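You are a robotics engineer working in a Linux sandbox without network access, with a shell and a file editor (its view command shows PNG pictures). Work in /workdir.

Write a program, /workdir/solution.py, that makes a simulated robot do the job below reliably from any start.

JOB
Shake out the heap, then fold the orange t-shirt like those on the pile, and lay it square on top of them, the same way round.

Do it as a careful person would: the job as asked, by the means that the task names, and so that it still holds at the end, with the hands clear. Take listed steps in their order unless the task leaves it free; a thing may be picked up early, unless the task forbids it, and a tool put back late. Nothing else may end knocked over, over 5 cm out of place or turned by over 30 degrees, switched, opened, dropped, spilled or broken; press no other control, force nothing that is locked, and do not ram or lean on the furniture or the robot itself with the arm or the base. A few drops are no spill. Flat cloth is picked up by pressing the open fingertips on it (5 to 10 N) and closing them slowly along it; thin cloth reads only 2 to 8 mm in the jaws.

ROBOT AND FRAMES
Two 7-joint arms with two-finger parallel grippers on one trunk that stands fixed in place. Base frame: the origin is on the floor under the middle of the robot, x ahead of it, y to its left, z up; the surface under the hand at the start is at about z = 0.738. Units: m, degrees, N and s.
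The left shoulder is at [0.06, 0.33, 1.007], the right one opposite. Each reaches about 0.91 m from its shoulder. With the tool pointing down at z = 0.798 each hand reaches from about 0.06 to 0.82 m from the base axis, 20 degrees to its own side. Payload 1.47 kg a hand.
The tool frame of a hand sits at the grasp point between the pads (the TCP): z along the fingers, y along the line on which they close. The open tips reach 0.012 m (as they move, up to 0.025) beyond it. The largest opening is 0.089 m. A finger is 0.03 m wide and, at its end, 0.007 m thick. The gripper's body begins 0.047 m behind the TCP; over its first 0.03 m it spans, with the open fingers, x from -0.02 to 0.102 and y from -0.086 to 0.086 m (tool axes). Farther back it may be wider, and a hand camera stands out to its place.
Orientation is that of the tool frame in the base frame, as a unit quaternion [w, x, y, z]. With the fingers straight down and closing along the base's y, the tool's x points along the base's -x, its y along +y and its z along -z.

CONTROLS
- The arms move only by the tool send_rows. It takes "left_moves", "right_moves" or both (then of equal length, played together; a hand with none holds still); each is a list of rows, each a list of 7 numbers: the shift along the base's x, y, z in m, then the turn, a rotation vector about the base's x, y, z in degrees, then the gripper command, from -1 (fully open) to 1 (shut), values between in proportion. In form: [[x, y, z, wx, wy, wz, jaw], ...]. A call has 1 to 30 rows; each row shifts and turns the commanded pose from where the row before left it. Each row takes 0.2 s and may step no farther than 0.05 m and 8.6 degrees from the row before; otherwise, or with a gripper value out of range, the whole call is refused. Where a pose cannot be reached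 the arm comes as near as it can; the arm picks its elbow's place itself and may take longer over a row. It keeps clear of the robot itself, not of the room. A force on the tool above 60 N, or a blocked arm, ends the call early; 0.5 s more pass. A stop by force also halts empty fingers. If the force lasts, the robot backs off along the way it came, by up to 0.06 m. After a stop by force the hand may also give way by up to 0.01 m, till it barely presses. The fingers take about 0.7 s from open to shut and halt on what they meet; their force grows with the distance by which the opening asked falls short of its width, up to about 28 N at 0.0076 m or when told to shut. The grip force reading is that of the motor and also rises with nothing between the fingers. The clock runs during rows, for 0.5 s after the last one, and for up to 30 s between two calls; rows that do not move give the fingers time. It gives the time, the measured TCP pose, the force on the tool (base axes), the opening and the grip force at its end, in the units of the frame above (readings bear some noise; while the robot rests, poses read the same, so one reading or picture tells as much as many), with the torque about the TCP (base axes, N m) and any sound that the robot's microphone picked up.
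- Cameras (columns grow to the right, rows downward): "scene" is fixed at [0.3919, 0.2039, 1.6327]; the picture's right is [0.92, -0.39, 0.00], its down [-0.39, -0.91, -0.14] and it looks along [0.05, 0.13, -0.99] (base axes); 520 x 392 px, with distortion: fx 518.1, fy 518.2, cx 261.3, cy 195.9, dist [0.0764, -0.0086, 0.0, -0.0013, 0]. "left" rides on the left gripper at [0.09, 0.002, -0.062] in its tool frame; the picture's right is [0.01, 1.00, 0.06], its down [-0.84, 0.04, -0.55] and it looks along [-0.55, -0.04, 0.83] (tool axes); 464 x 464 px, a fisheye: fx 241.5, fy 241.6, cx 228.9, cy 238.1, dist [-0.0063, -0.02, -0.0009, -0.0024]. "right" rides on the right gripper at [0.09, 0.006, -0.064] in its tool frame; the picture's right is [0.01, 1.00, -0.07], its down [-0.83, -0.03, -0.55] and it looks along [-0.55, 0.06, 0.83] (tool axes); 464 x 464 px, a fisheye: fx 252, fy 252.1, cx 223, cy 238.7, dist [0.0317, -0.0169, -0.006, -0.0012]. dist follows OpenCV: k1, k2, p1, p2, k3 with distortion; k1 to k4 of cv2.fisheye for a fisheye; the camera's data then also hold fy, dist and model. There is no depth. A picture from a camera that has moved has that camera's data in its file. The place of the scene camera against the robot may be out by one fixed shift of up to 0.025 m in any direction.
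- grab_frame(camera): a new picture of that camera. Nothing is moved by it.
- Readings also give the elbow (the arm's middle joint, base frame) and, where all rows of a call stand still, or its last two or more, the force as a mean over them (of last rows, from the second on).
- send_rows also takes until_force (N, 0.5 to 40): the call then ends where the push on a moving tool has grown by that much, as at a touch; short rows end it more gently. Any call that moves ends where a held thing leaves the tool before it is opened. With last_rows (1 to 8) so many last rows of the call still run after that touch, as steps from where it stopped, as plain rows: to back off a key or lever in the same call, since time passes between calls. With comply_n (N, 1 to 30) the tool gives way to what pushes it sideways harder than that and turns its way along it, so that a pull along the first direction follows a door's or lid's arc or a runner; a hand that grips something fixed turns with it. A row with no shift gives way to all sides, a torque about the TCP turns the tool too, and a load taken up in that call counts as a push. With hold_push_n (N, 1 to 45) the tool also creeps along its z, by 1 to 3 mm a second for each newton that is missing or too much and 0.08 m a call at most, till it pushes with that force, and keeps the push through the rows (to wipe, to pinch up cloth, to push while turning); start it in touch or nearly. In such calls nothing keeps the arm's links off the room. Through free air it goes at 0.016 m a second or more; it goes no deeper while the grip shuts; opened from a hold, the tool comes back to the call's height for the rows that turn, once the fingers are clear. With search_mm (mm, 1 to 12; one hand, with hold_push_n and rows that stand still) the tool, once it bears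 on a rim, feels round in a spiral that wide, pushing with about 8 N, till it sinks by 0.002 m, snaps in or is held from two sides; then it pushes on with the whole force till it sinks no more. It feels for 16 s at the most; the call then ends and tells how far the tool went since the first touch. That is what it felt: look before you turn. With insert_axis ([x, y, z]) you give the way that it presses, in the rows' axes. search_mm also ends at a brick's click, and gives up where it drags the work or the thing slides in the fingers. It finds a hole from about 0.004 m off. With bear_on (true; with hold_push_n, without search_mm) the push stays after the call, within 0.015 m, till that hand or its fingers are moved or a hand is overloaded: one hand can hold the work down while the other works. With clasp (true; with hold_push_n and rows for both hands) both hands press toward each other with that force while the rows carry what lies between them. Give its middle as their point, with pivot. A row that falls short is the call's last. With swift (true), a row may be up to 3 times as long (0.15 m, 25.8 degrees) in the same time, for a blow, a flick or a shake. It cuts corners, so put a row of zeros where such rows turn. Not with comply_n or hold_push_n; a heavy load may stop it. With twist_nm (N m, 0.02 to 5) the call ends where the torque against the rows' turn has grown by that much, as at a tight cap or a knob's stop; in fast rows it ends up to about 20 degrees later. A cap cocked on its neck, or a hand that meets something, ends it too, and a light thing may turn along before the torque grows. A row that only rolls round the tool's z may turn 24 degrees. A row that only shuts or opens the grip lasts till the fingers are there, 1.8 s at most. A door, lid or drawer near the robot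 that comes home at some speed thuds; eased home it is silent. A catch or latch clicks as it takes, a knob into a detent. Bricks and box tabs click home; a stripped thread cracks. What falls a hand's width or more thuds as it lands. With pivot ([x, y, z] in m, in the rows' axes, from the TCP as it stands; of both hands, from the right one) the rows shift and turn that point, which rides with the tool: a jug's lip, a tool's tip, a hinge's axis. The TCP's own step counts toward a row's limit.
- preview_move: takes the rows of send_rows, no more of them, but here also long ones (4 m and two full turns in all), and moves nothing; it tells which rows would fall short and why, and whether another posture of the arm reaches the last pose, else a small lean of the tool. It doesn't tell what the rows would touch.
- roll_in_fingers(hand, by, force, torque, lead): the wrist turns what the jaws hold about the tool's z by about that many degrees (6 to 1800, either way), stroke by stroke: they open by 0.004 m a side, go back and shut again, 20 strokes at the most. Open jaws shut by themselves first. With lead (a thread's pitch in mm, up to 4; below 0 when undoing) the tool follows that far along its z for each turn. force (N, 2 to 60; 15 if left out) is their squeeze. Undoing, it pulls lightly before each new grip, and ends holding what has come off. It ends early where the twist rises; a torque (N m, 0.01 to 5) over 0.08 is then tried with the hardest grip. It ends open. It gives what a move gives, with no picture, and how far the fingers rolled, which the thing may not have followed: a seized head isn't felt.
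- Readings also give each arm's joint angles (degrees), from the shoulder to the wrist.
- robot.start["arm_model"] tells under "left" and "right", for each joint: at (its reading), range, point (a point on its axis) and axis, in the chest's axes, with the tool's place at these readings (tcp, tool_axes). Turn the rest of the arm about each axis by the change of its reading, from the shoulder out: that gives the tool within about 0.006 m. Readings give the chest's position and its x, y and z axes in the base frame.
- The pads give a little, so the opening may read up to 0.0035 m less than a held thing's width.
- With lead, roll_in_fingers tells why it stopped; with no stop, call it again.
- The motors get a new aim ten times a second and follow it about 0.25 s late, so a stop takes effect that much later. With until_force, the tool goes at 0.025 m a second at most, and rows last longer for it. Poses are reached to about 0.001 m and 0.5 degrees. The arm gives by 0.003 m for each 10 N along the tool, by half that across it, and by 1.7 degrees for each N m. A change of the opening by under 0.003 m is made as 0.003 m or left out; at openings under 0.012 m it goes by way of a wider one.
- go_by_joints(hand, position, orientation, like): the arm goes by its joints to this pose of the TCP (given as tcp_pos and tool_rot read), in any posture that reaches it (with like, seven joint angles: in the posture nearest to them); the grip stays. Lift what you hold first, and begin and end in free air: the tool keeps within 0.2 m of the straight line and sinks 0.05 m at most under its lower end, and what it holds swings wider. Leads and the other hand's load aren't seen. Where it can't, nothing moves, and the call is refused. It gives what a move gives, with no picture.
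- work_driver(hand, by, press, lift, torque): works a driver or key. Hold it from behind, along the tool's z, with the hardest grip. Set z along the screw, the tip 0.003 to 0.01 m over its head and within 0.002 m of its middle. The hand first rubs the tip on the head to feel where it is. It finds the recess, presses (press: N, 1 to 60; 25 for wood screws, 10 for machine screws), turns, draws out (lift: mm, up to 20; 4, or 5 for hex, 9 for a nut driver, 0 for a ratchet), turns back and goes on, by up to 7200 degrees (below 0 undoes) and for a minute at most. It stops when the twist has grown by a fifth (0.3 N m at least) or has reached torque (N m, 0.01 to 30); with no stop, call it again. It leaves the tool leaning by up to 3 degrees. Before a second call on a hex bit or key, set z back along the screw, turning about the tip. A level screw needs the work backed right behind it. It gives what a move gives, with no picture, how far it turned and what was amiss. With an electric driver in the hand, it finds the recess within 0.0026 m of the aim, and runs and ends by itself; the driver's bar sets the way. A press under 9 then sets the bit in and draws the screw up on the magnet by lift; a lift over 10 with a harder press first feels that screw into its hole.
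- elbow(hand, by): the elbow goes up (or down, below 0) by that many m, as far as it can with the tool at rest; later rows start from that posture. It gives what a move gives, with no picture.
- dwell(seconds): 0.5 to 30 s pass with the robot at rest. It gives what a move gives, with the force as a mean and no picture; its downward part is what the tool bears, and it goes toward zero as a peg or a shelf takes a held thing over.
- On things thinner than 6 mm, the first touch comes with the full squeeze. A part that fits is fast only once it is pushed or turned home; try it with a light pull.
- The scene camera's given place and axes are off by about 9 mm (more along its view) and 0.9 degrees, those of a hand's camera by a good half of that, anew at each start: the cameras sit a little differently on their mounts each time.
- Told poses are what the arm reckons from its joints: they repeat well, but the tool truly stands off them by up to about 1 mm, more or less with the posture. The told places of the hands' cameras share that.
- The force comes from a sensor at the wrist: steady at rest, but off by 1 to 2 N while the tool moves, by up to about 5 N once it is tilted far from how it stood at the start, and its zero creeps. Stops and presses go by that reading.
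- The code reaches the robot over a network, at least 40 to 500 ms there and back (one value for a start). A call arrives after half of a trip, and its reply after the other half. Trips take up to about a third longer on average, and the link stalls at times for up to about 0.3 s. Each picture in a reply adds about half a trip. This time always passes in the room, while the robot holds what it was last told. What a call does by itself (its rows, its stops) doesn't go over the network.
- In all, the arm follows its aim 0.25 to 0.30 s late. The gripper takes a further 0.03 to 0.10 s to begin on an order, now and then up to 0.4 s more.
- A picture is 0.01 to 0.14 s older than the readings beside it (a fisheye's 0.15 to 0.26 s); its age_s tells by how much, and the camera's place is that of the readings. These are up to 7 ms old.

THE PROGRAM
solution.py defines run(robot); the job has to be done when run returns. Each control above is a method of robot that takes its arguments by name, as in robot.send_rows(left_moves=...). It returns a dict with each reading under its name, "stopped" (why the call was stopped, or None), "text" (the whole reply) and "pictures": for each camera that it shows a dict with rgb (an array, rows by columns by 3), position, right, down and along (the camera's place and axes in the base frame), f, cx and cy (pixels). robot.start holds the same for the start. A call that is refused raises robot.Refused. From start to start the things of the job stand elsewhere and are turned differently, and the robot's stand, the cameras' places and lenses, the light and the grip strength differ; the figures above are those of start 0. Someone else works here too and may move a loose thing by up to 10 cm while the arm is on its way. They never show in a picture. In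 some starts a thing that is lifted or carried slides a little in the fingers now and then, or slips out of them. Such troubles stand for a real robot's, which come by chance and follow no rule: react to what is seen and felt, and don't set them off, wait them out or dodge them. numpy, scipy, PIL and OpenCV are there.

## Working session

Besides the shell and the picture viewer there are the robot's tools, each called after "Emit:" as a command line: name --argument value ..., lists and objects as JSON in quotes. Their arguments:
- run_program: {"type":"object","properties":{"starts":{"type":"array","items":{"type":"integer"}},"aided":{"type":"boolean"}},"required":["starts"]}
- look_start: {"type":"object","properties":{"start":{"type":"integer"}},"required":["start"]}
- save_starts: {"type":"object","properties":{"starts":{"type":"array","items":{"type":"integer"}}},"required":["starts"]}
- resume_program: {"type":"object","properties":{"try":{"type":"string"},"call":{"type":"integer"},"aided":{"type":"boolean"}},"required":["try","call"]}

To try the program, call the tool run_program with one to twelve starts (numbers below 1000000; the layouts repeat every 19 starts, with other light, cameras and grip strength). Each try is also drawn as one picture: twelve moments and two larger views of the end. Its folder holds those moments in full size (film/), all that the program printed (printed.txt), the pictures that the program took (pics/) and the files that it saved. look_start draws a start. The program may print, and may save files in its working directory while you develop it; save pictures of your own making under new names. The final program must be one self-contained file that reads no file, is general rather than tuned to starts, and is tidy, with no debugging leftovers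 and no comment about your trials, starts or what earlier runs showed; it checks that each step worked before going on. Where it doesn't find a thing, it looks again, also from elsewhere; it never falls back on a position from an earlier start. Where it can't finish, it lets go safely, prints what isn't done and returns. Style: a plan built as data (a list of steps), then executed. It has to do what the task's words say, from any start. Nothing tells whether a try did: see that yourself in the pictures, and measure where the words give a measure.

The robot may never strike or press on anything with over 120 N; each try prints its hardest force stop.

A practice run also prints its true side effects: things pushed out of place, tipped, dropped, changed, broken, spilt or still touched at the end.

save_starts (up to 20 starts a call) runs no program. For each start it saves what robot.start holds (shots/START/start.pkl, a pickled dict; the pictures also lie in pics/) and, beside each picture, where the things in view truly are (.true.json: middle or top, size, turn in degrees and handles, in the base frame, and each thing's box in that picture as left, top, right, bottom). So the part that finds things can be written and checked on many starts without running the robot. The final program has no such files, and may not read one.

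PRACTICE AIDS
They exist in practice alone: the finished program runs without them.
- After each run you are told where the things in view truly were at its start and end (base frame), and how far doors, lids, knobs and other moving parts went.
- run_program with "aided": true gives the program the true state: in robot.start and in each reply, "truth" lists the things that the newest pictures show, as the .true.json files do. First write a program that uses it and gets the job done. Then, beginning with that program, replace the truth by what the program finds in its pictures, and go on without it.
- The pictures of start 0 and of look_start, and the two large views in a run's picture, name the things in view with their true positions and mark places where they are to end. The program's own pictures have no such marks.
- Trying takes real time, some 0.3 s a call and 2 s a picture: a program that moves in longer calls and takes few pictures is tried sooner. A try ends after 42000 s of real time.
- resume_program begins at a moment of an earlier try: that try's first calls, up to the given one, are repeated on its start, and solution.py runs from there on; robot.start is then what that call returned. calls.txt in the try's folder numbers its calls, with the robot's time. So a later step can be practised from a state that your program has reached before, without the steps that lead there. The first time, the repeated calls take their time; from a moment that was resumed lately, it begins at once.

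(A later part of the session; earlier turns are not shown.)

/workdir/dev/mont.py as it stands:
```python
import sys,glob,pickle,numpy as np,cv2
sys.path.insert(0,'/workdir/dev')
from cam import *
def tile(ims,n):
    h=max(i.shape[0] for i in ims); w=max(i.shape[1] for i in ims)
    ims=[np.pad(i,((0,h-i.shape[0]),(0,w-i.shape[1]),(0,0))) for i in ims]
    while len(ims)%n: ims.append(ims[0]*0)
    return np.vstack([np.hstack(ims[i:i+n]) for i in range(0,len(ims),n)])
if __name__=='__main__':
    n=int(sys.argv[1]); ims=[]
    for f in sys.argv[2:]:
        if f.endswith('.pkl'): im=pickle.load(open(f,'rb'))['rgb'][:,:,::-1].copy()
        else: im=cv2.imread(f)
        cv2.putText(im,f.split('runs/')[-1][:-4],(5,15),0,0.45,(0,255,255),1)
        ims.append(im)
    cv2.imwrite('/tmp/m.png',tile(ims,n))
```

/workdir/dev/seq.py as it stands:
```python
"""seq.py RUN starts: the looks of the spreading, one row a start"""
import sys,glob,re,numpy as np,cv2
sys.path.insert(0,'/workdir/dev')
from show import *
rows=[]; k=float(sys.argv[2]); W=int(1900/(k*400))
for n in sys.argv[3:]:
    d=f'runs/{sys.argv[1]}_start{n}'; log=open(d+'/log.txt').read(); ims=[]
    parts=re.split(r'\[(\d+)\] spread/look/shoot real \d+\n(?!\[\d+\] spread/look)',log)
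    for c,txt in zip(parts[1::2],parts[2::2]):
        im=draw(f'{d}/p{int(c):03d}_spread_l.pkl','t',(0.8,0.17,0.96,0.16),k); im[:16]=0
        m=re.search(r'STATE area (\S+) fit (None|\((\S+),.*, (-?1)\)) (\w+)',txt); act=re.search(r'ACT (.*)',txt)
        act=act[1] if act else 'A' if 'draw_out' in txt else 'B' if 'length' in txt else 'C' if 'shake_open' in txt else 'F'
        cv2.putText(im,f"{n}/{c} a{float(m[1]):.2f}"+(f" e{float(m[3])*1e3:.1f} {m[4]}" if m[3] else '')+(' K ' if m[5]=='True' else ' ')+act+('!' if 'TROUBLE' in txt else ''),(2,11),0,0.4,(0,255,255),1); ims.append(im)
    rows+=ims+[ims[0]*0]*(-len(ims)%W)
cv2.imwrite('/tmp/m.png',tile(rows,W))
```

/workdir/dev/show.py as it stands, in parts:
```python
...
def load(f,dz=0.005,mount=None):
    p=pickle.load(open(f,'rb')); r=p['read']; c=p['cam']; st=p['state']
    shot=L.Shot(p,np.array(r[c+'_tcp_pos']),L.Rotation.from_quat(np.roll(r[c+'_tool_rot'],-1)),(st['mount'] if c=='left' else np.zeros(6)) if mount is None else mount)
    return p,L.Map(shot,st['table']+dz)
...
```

View /tmp/m.png

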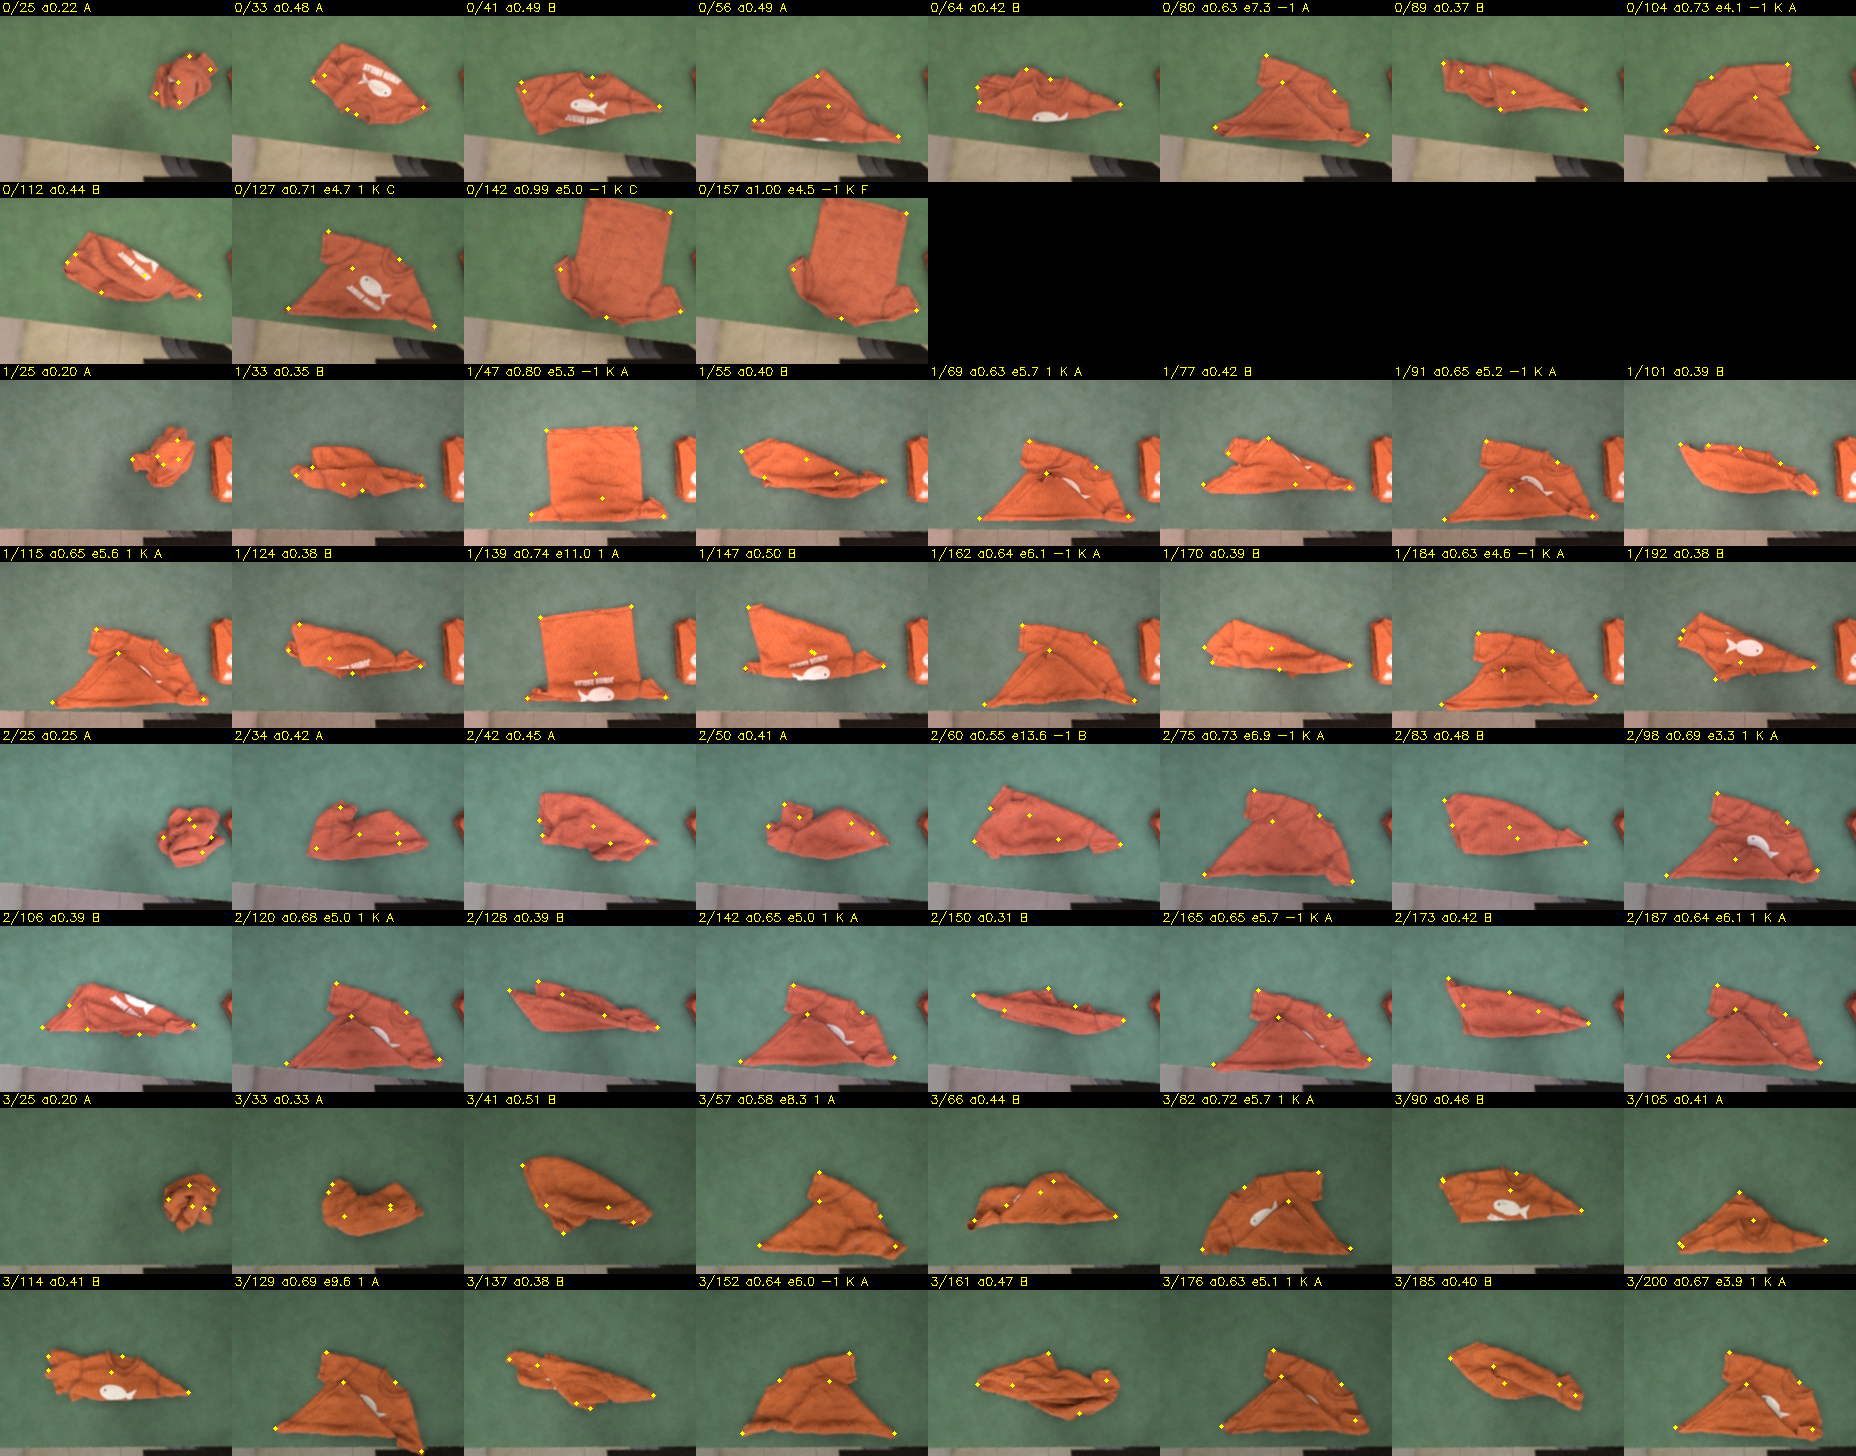

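```bash
cd /workdir; python3 dev/seq.py 006 0.58 6 8 9 10; cp /tmp/m.png /tmp/m1.png; python3 dev/seq.py 006 0.58 4 5 7 11
```

```text
(no output)
```

View /tmp/m1.png

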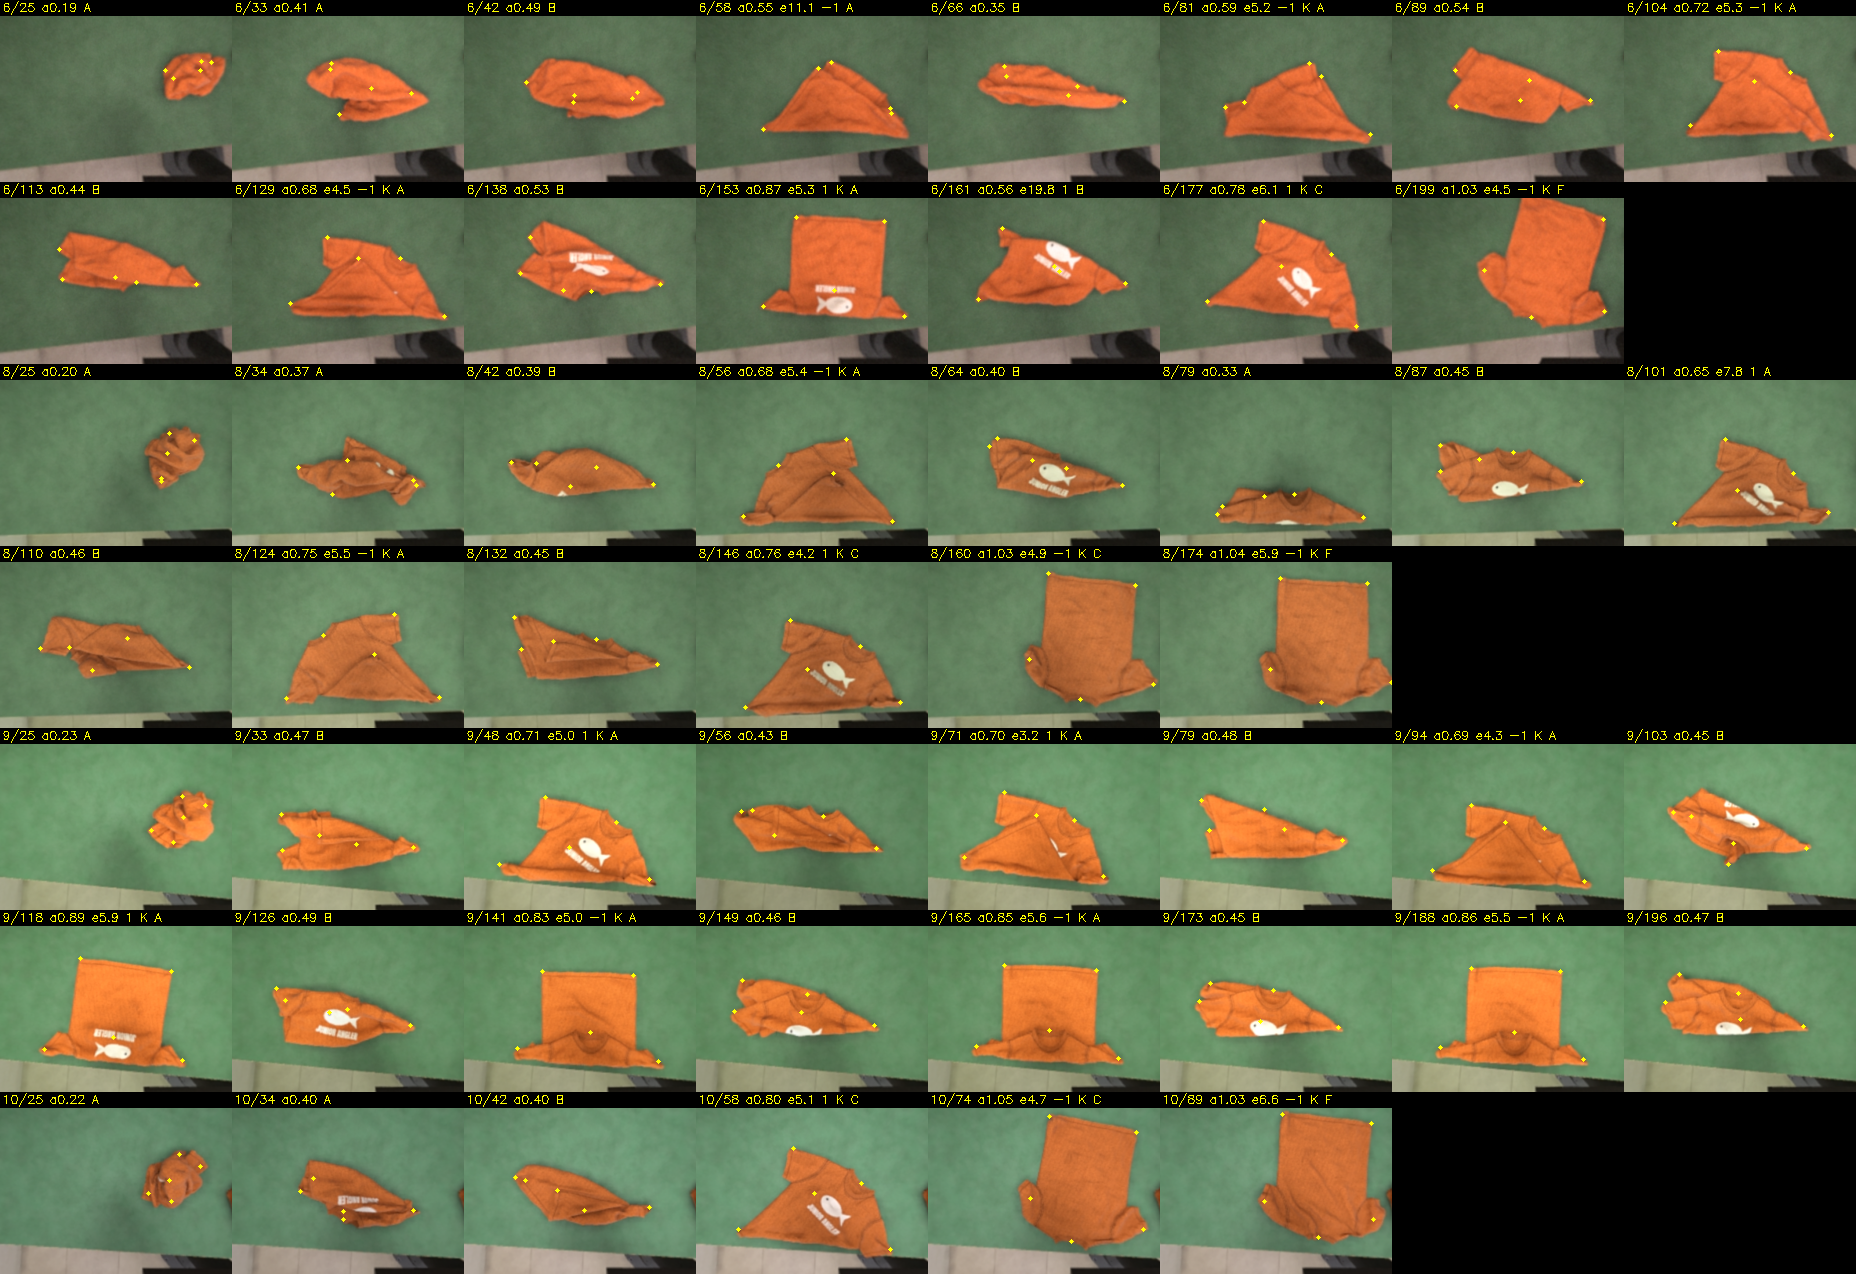

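View /tmp/m.png

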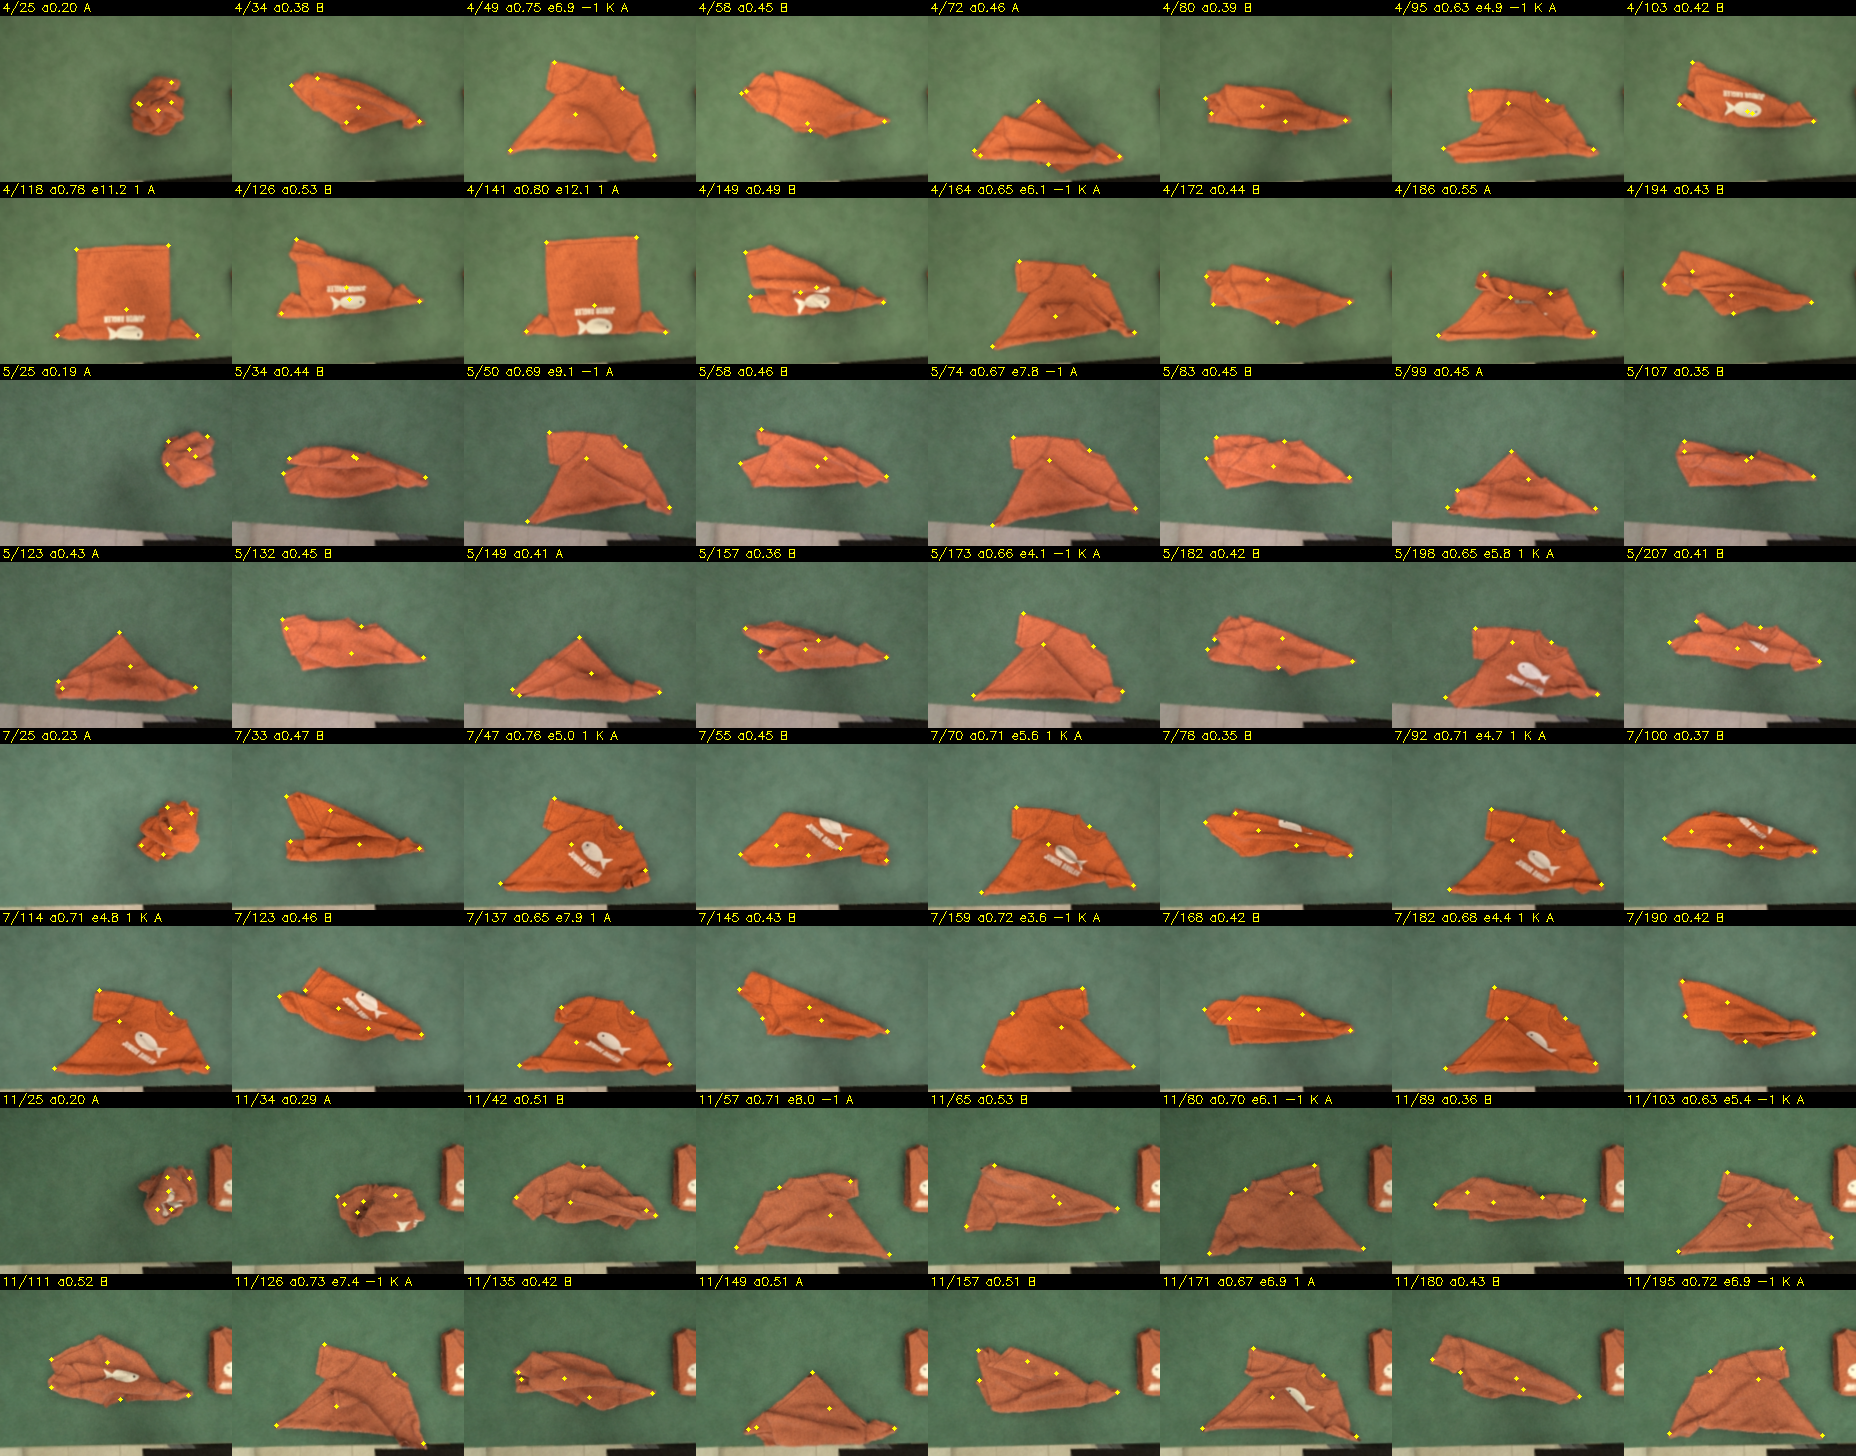

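```bash
cd /workdir; for n in 0 6 8 10; do grep -h "^VARIANT\|^fold_in\|^strip\|^packet\|^final\|TROUBLE\|carried" runs/006_start$n/log.txt | cut -c1-170; grep -B1 "turn_over real [0-9]*$\|lay_on_pile real [0-9]*$" runs/006_start$n/log.txt | grep -o " w0[.0-9]*" | tr -d '\n'; echo; done; F=""; for n in 0 6 8 10; do for c in $(grep -o "^\[[0-9]*\] \(fold_in\|fold_hem\|lay_on_pile\)/look/shoot real [0-9]*$" runs/006_start$n/log.txt | grep -o "^\[[0-9]*" | tr -d '['); do F="$F $(ls runs/006_start$n/p$(printf %03d $c)_*)"; done; done; python3 dev/show.py 6 "opts='t',box=(0.84,0.24,0.76,0.16),k=1.05" $F
```

```text
VARIANT [ 0.125 -0.058] 0.015 True 0.055 0.07 7 (-0.112, -0.5)
fold_in 1 -0.112 edge 0.2153
fold_in 1 -0.3853 edge 0.1658
fold_in -1 -0.112 edge 0.2357
fold_in -1 -0.3928 edge 0.0927
strip [0.5242 0.4022] 167.2377 [0.1835 0.4141] [ 0.0057 -0.2071]
packet [0.4303 0.428 ] 170.2377 [0.2059 0.2202]
   TRUTH carried open 0.12 own [[0.549, 0.423, 0.815], [0.524, 0.366, 0.948], [0.564, 0.435, 0.898], [0.536, 0.402, 0.872]] neck [0.519, 0.428, 0.967] top 0.983
final (array([0.4747, 0.0587]), 23.36234213780511, array([0.1975, 0.2212]))
 w0.0036 w0.0016 w0.0029 w0.0043 w0.0043 w0.0076 w0.004 w0.0076
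VARIANT [ 0.125 -0.058] 0.035 True 0.055 0.07 7 (-0.5, -0.112)
fold_in 1 -0.3936 edge 0.1617
fold_in 1 -0.112 edge 0.2155
fold_in -1 -0.3944 edge 0.1444
fold_in -1 -0.112 edge 0.2417
strip [0.5225 0.4076] 162.6031 [0.1955 0.4177] [ 0.0081 -0.2084]
packet [0.4344 0.4324] 162.6031 [0.1963 0.2371]
   TRUTH carried open 0.1 own [[0.543, 0.426, 1.012], [0.585, 0.453, 0.789], [0.543, 0.446, 0.945], [0.54, 0.404, 0.905]] neck [0.531, 0.424, 0.991] top 1.014
final (array([0.568 , 0.0303]), 34.89036122734561, array([0.1924, 0.2353]))
 w0.0035 w0.0041 w0.0027 w0.0024 w0.0043 w0.0043 w0.0041 w0.0043 w0.0041
VARIANT [ 0.125 -0.058] 0.015 False 0.045 0.05 0 (-0.112, -0.5)
fold_in 1 -0.112 edge 0.2074
fold_in 1 -0.3878 edge 0.1322
fold_in -1 -0.112 edge 0.2378
fold_in -1 -0.3918 edge 0.1076
strip [0.4624 0.3969] 178.695 [0.1834 0.411 ] [-0.0163 -0.2118]
packet [0.3657 0.3978] 180.695 [0.1888 0.2185]
   TRUTH carried open 0.17 own [[0.529, 0.397, 0.746], [0.578, 0.334, 0.745], [0.5, 0.445, 0.933], [0.486, 0.433, 0.904]] neck [0.448, 0.409, 0.969] top 0.992
final (array([0.4829, 0.097 ]), 1.254803898885811, array([0.2877, 0.2166]))
 w0.0032 w0.0029 w0.0029 w0.004 w0.0044 w0.0044 w0.0036 w0.0044
VARIANT [ 0.125 -0.058] 0.035 True 0.06 0.05 0 (-0.112, -0.5)
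fold_in 1 -0.112 edge 0.2142
fold_in 1 -0.3961 edge 0.1272
fold_in -1 -0.112 edge 0.2271
fold_in -1 -0.4007 edge 0.094
strip [0.5024 0.401 ] 174.6109 [0.1983 0.4179] [-0.0084 -0.211 ]
packet [0.4029 0.4122] 174.6109 [0.2054 0.2213]
   TRUTH carried open 0.15 own [[0.51, 0.359, 0.757], [0.493, 0.335, 0.947], [0.499, 0.378, 0.904], [0.497, 0.408, 0.91]] neck [0.476, 0.41, 0.924] top 0.978
final (array([0.385 , 0.0598]), 15.831468571997355, array([0.2078, 0.2214]))
 w0.0028 w0.0028 w0.0019 w0.0037 w0.0043 w0.0043 w0.0043 w0.004
```

View /tmp/m.png

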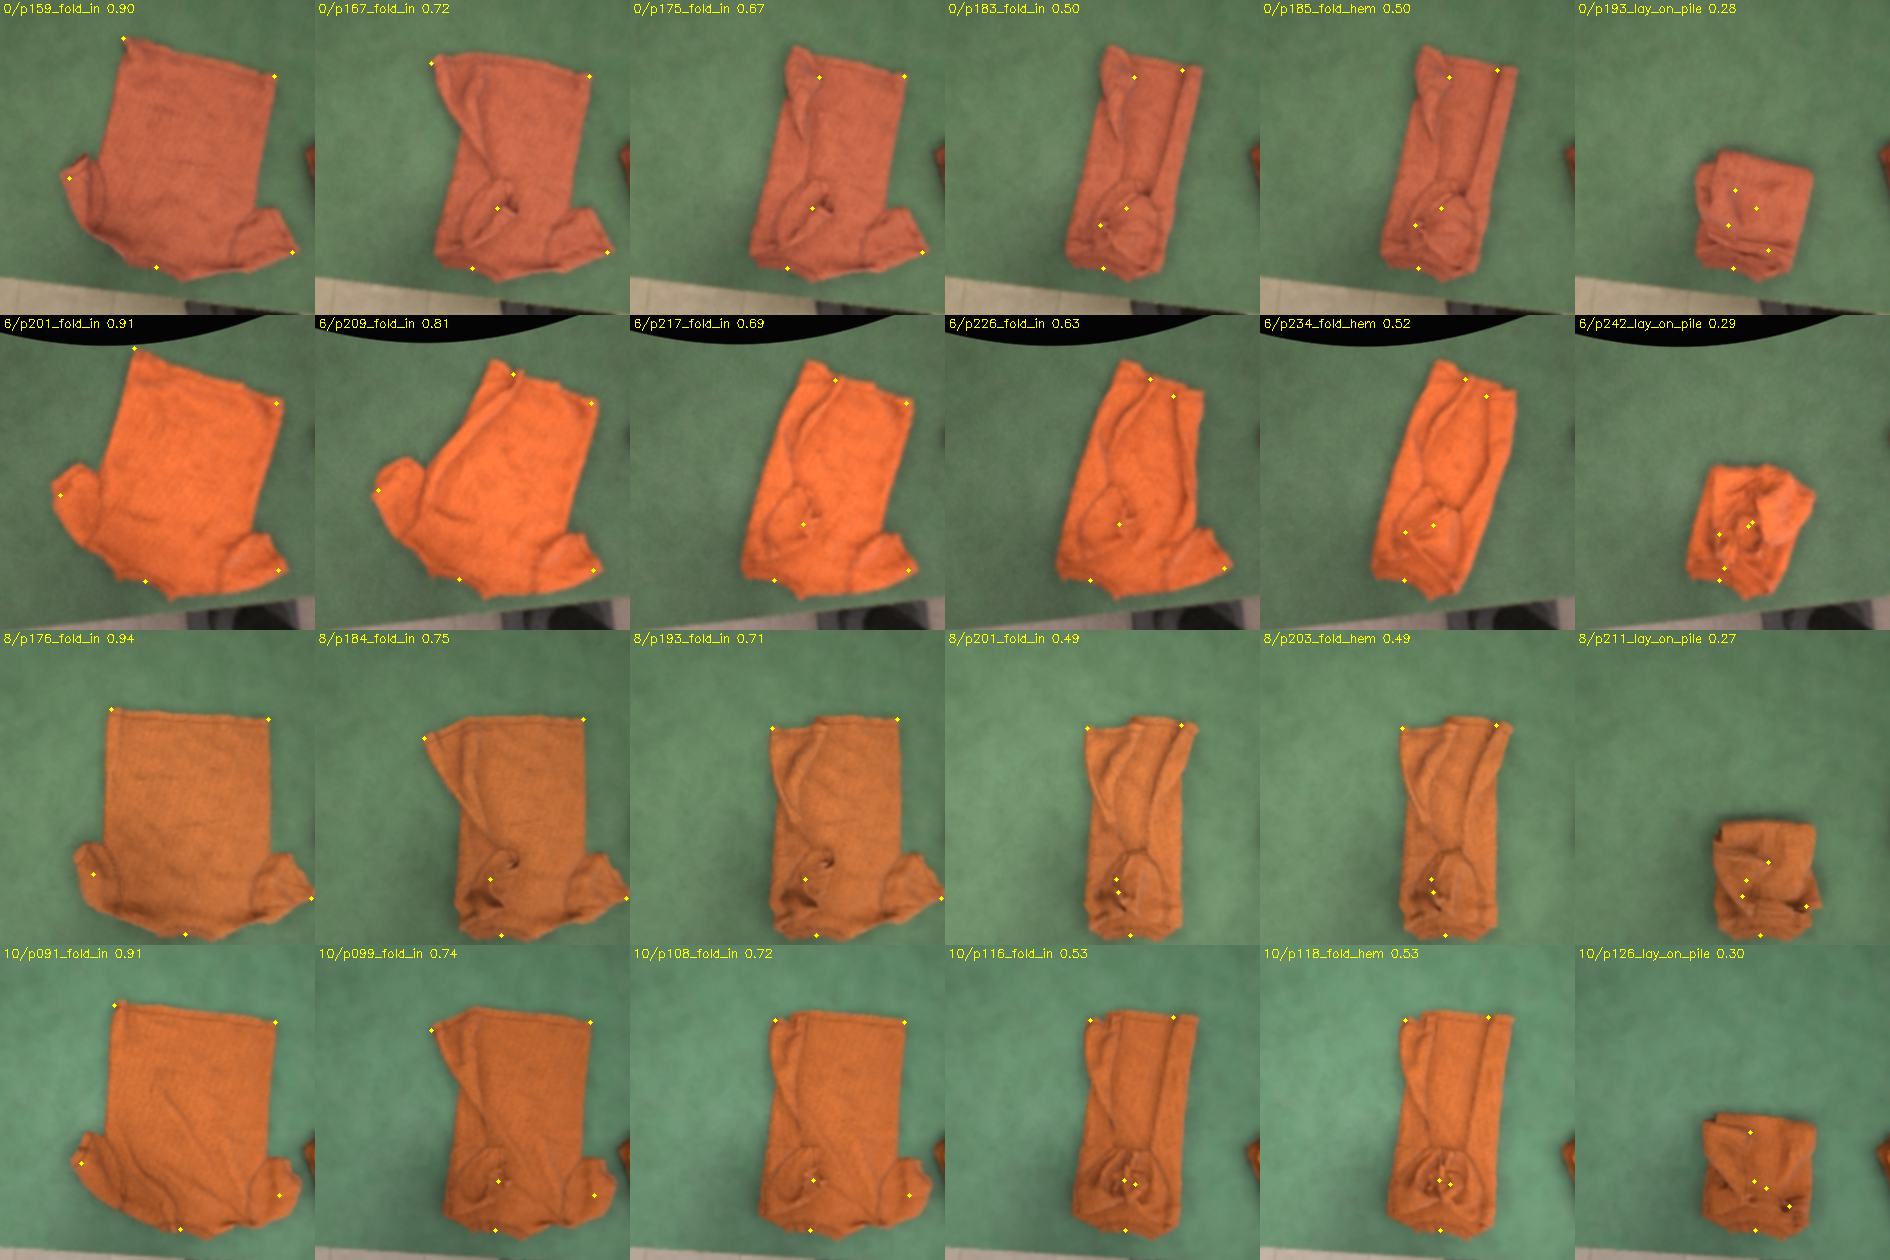

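```bash
cd /workdir; python3 - <<'E'
import sys,glob,pickle,cv2,numpy as np
sys.path.insert(0,'dev')
from mont import tile
ims=[]
for n in (0,6,8,10):
    d=f'runs/006_start{n}/'
    fs=sorted(glob.glob(d+'p*fold_hem*'))[-1:]+sorted(glob.glob(d+'p*lay_on*'))[-2:]+sorted(glob.glob(d+'p*check*'))
    for i,f in enumerate(fs):
        im=pickle.load(open(f,'rb'))['rgb'][:,:,::-1]
        im=im[150:464,75:389] if i<3 else cv2.resize(im[0:260,102:362],(314,314),interpolation=cv2.INTER_CUBIC) if i==3 else im[150:464,75:389]
        ims.append(im)
cv2.imwrite('/tmp/m.png',tile(ims,6))
E
```

```text
(no output)
```

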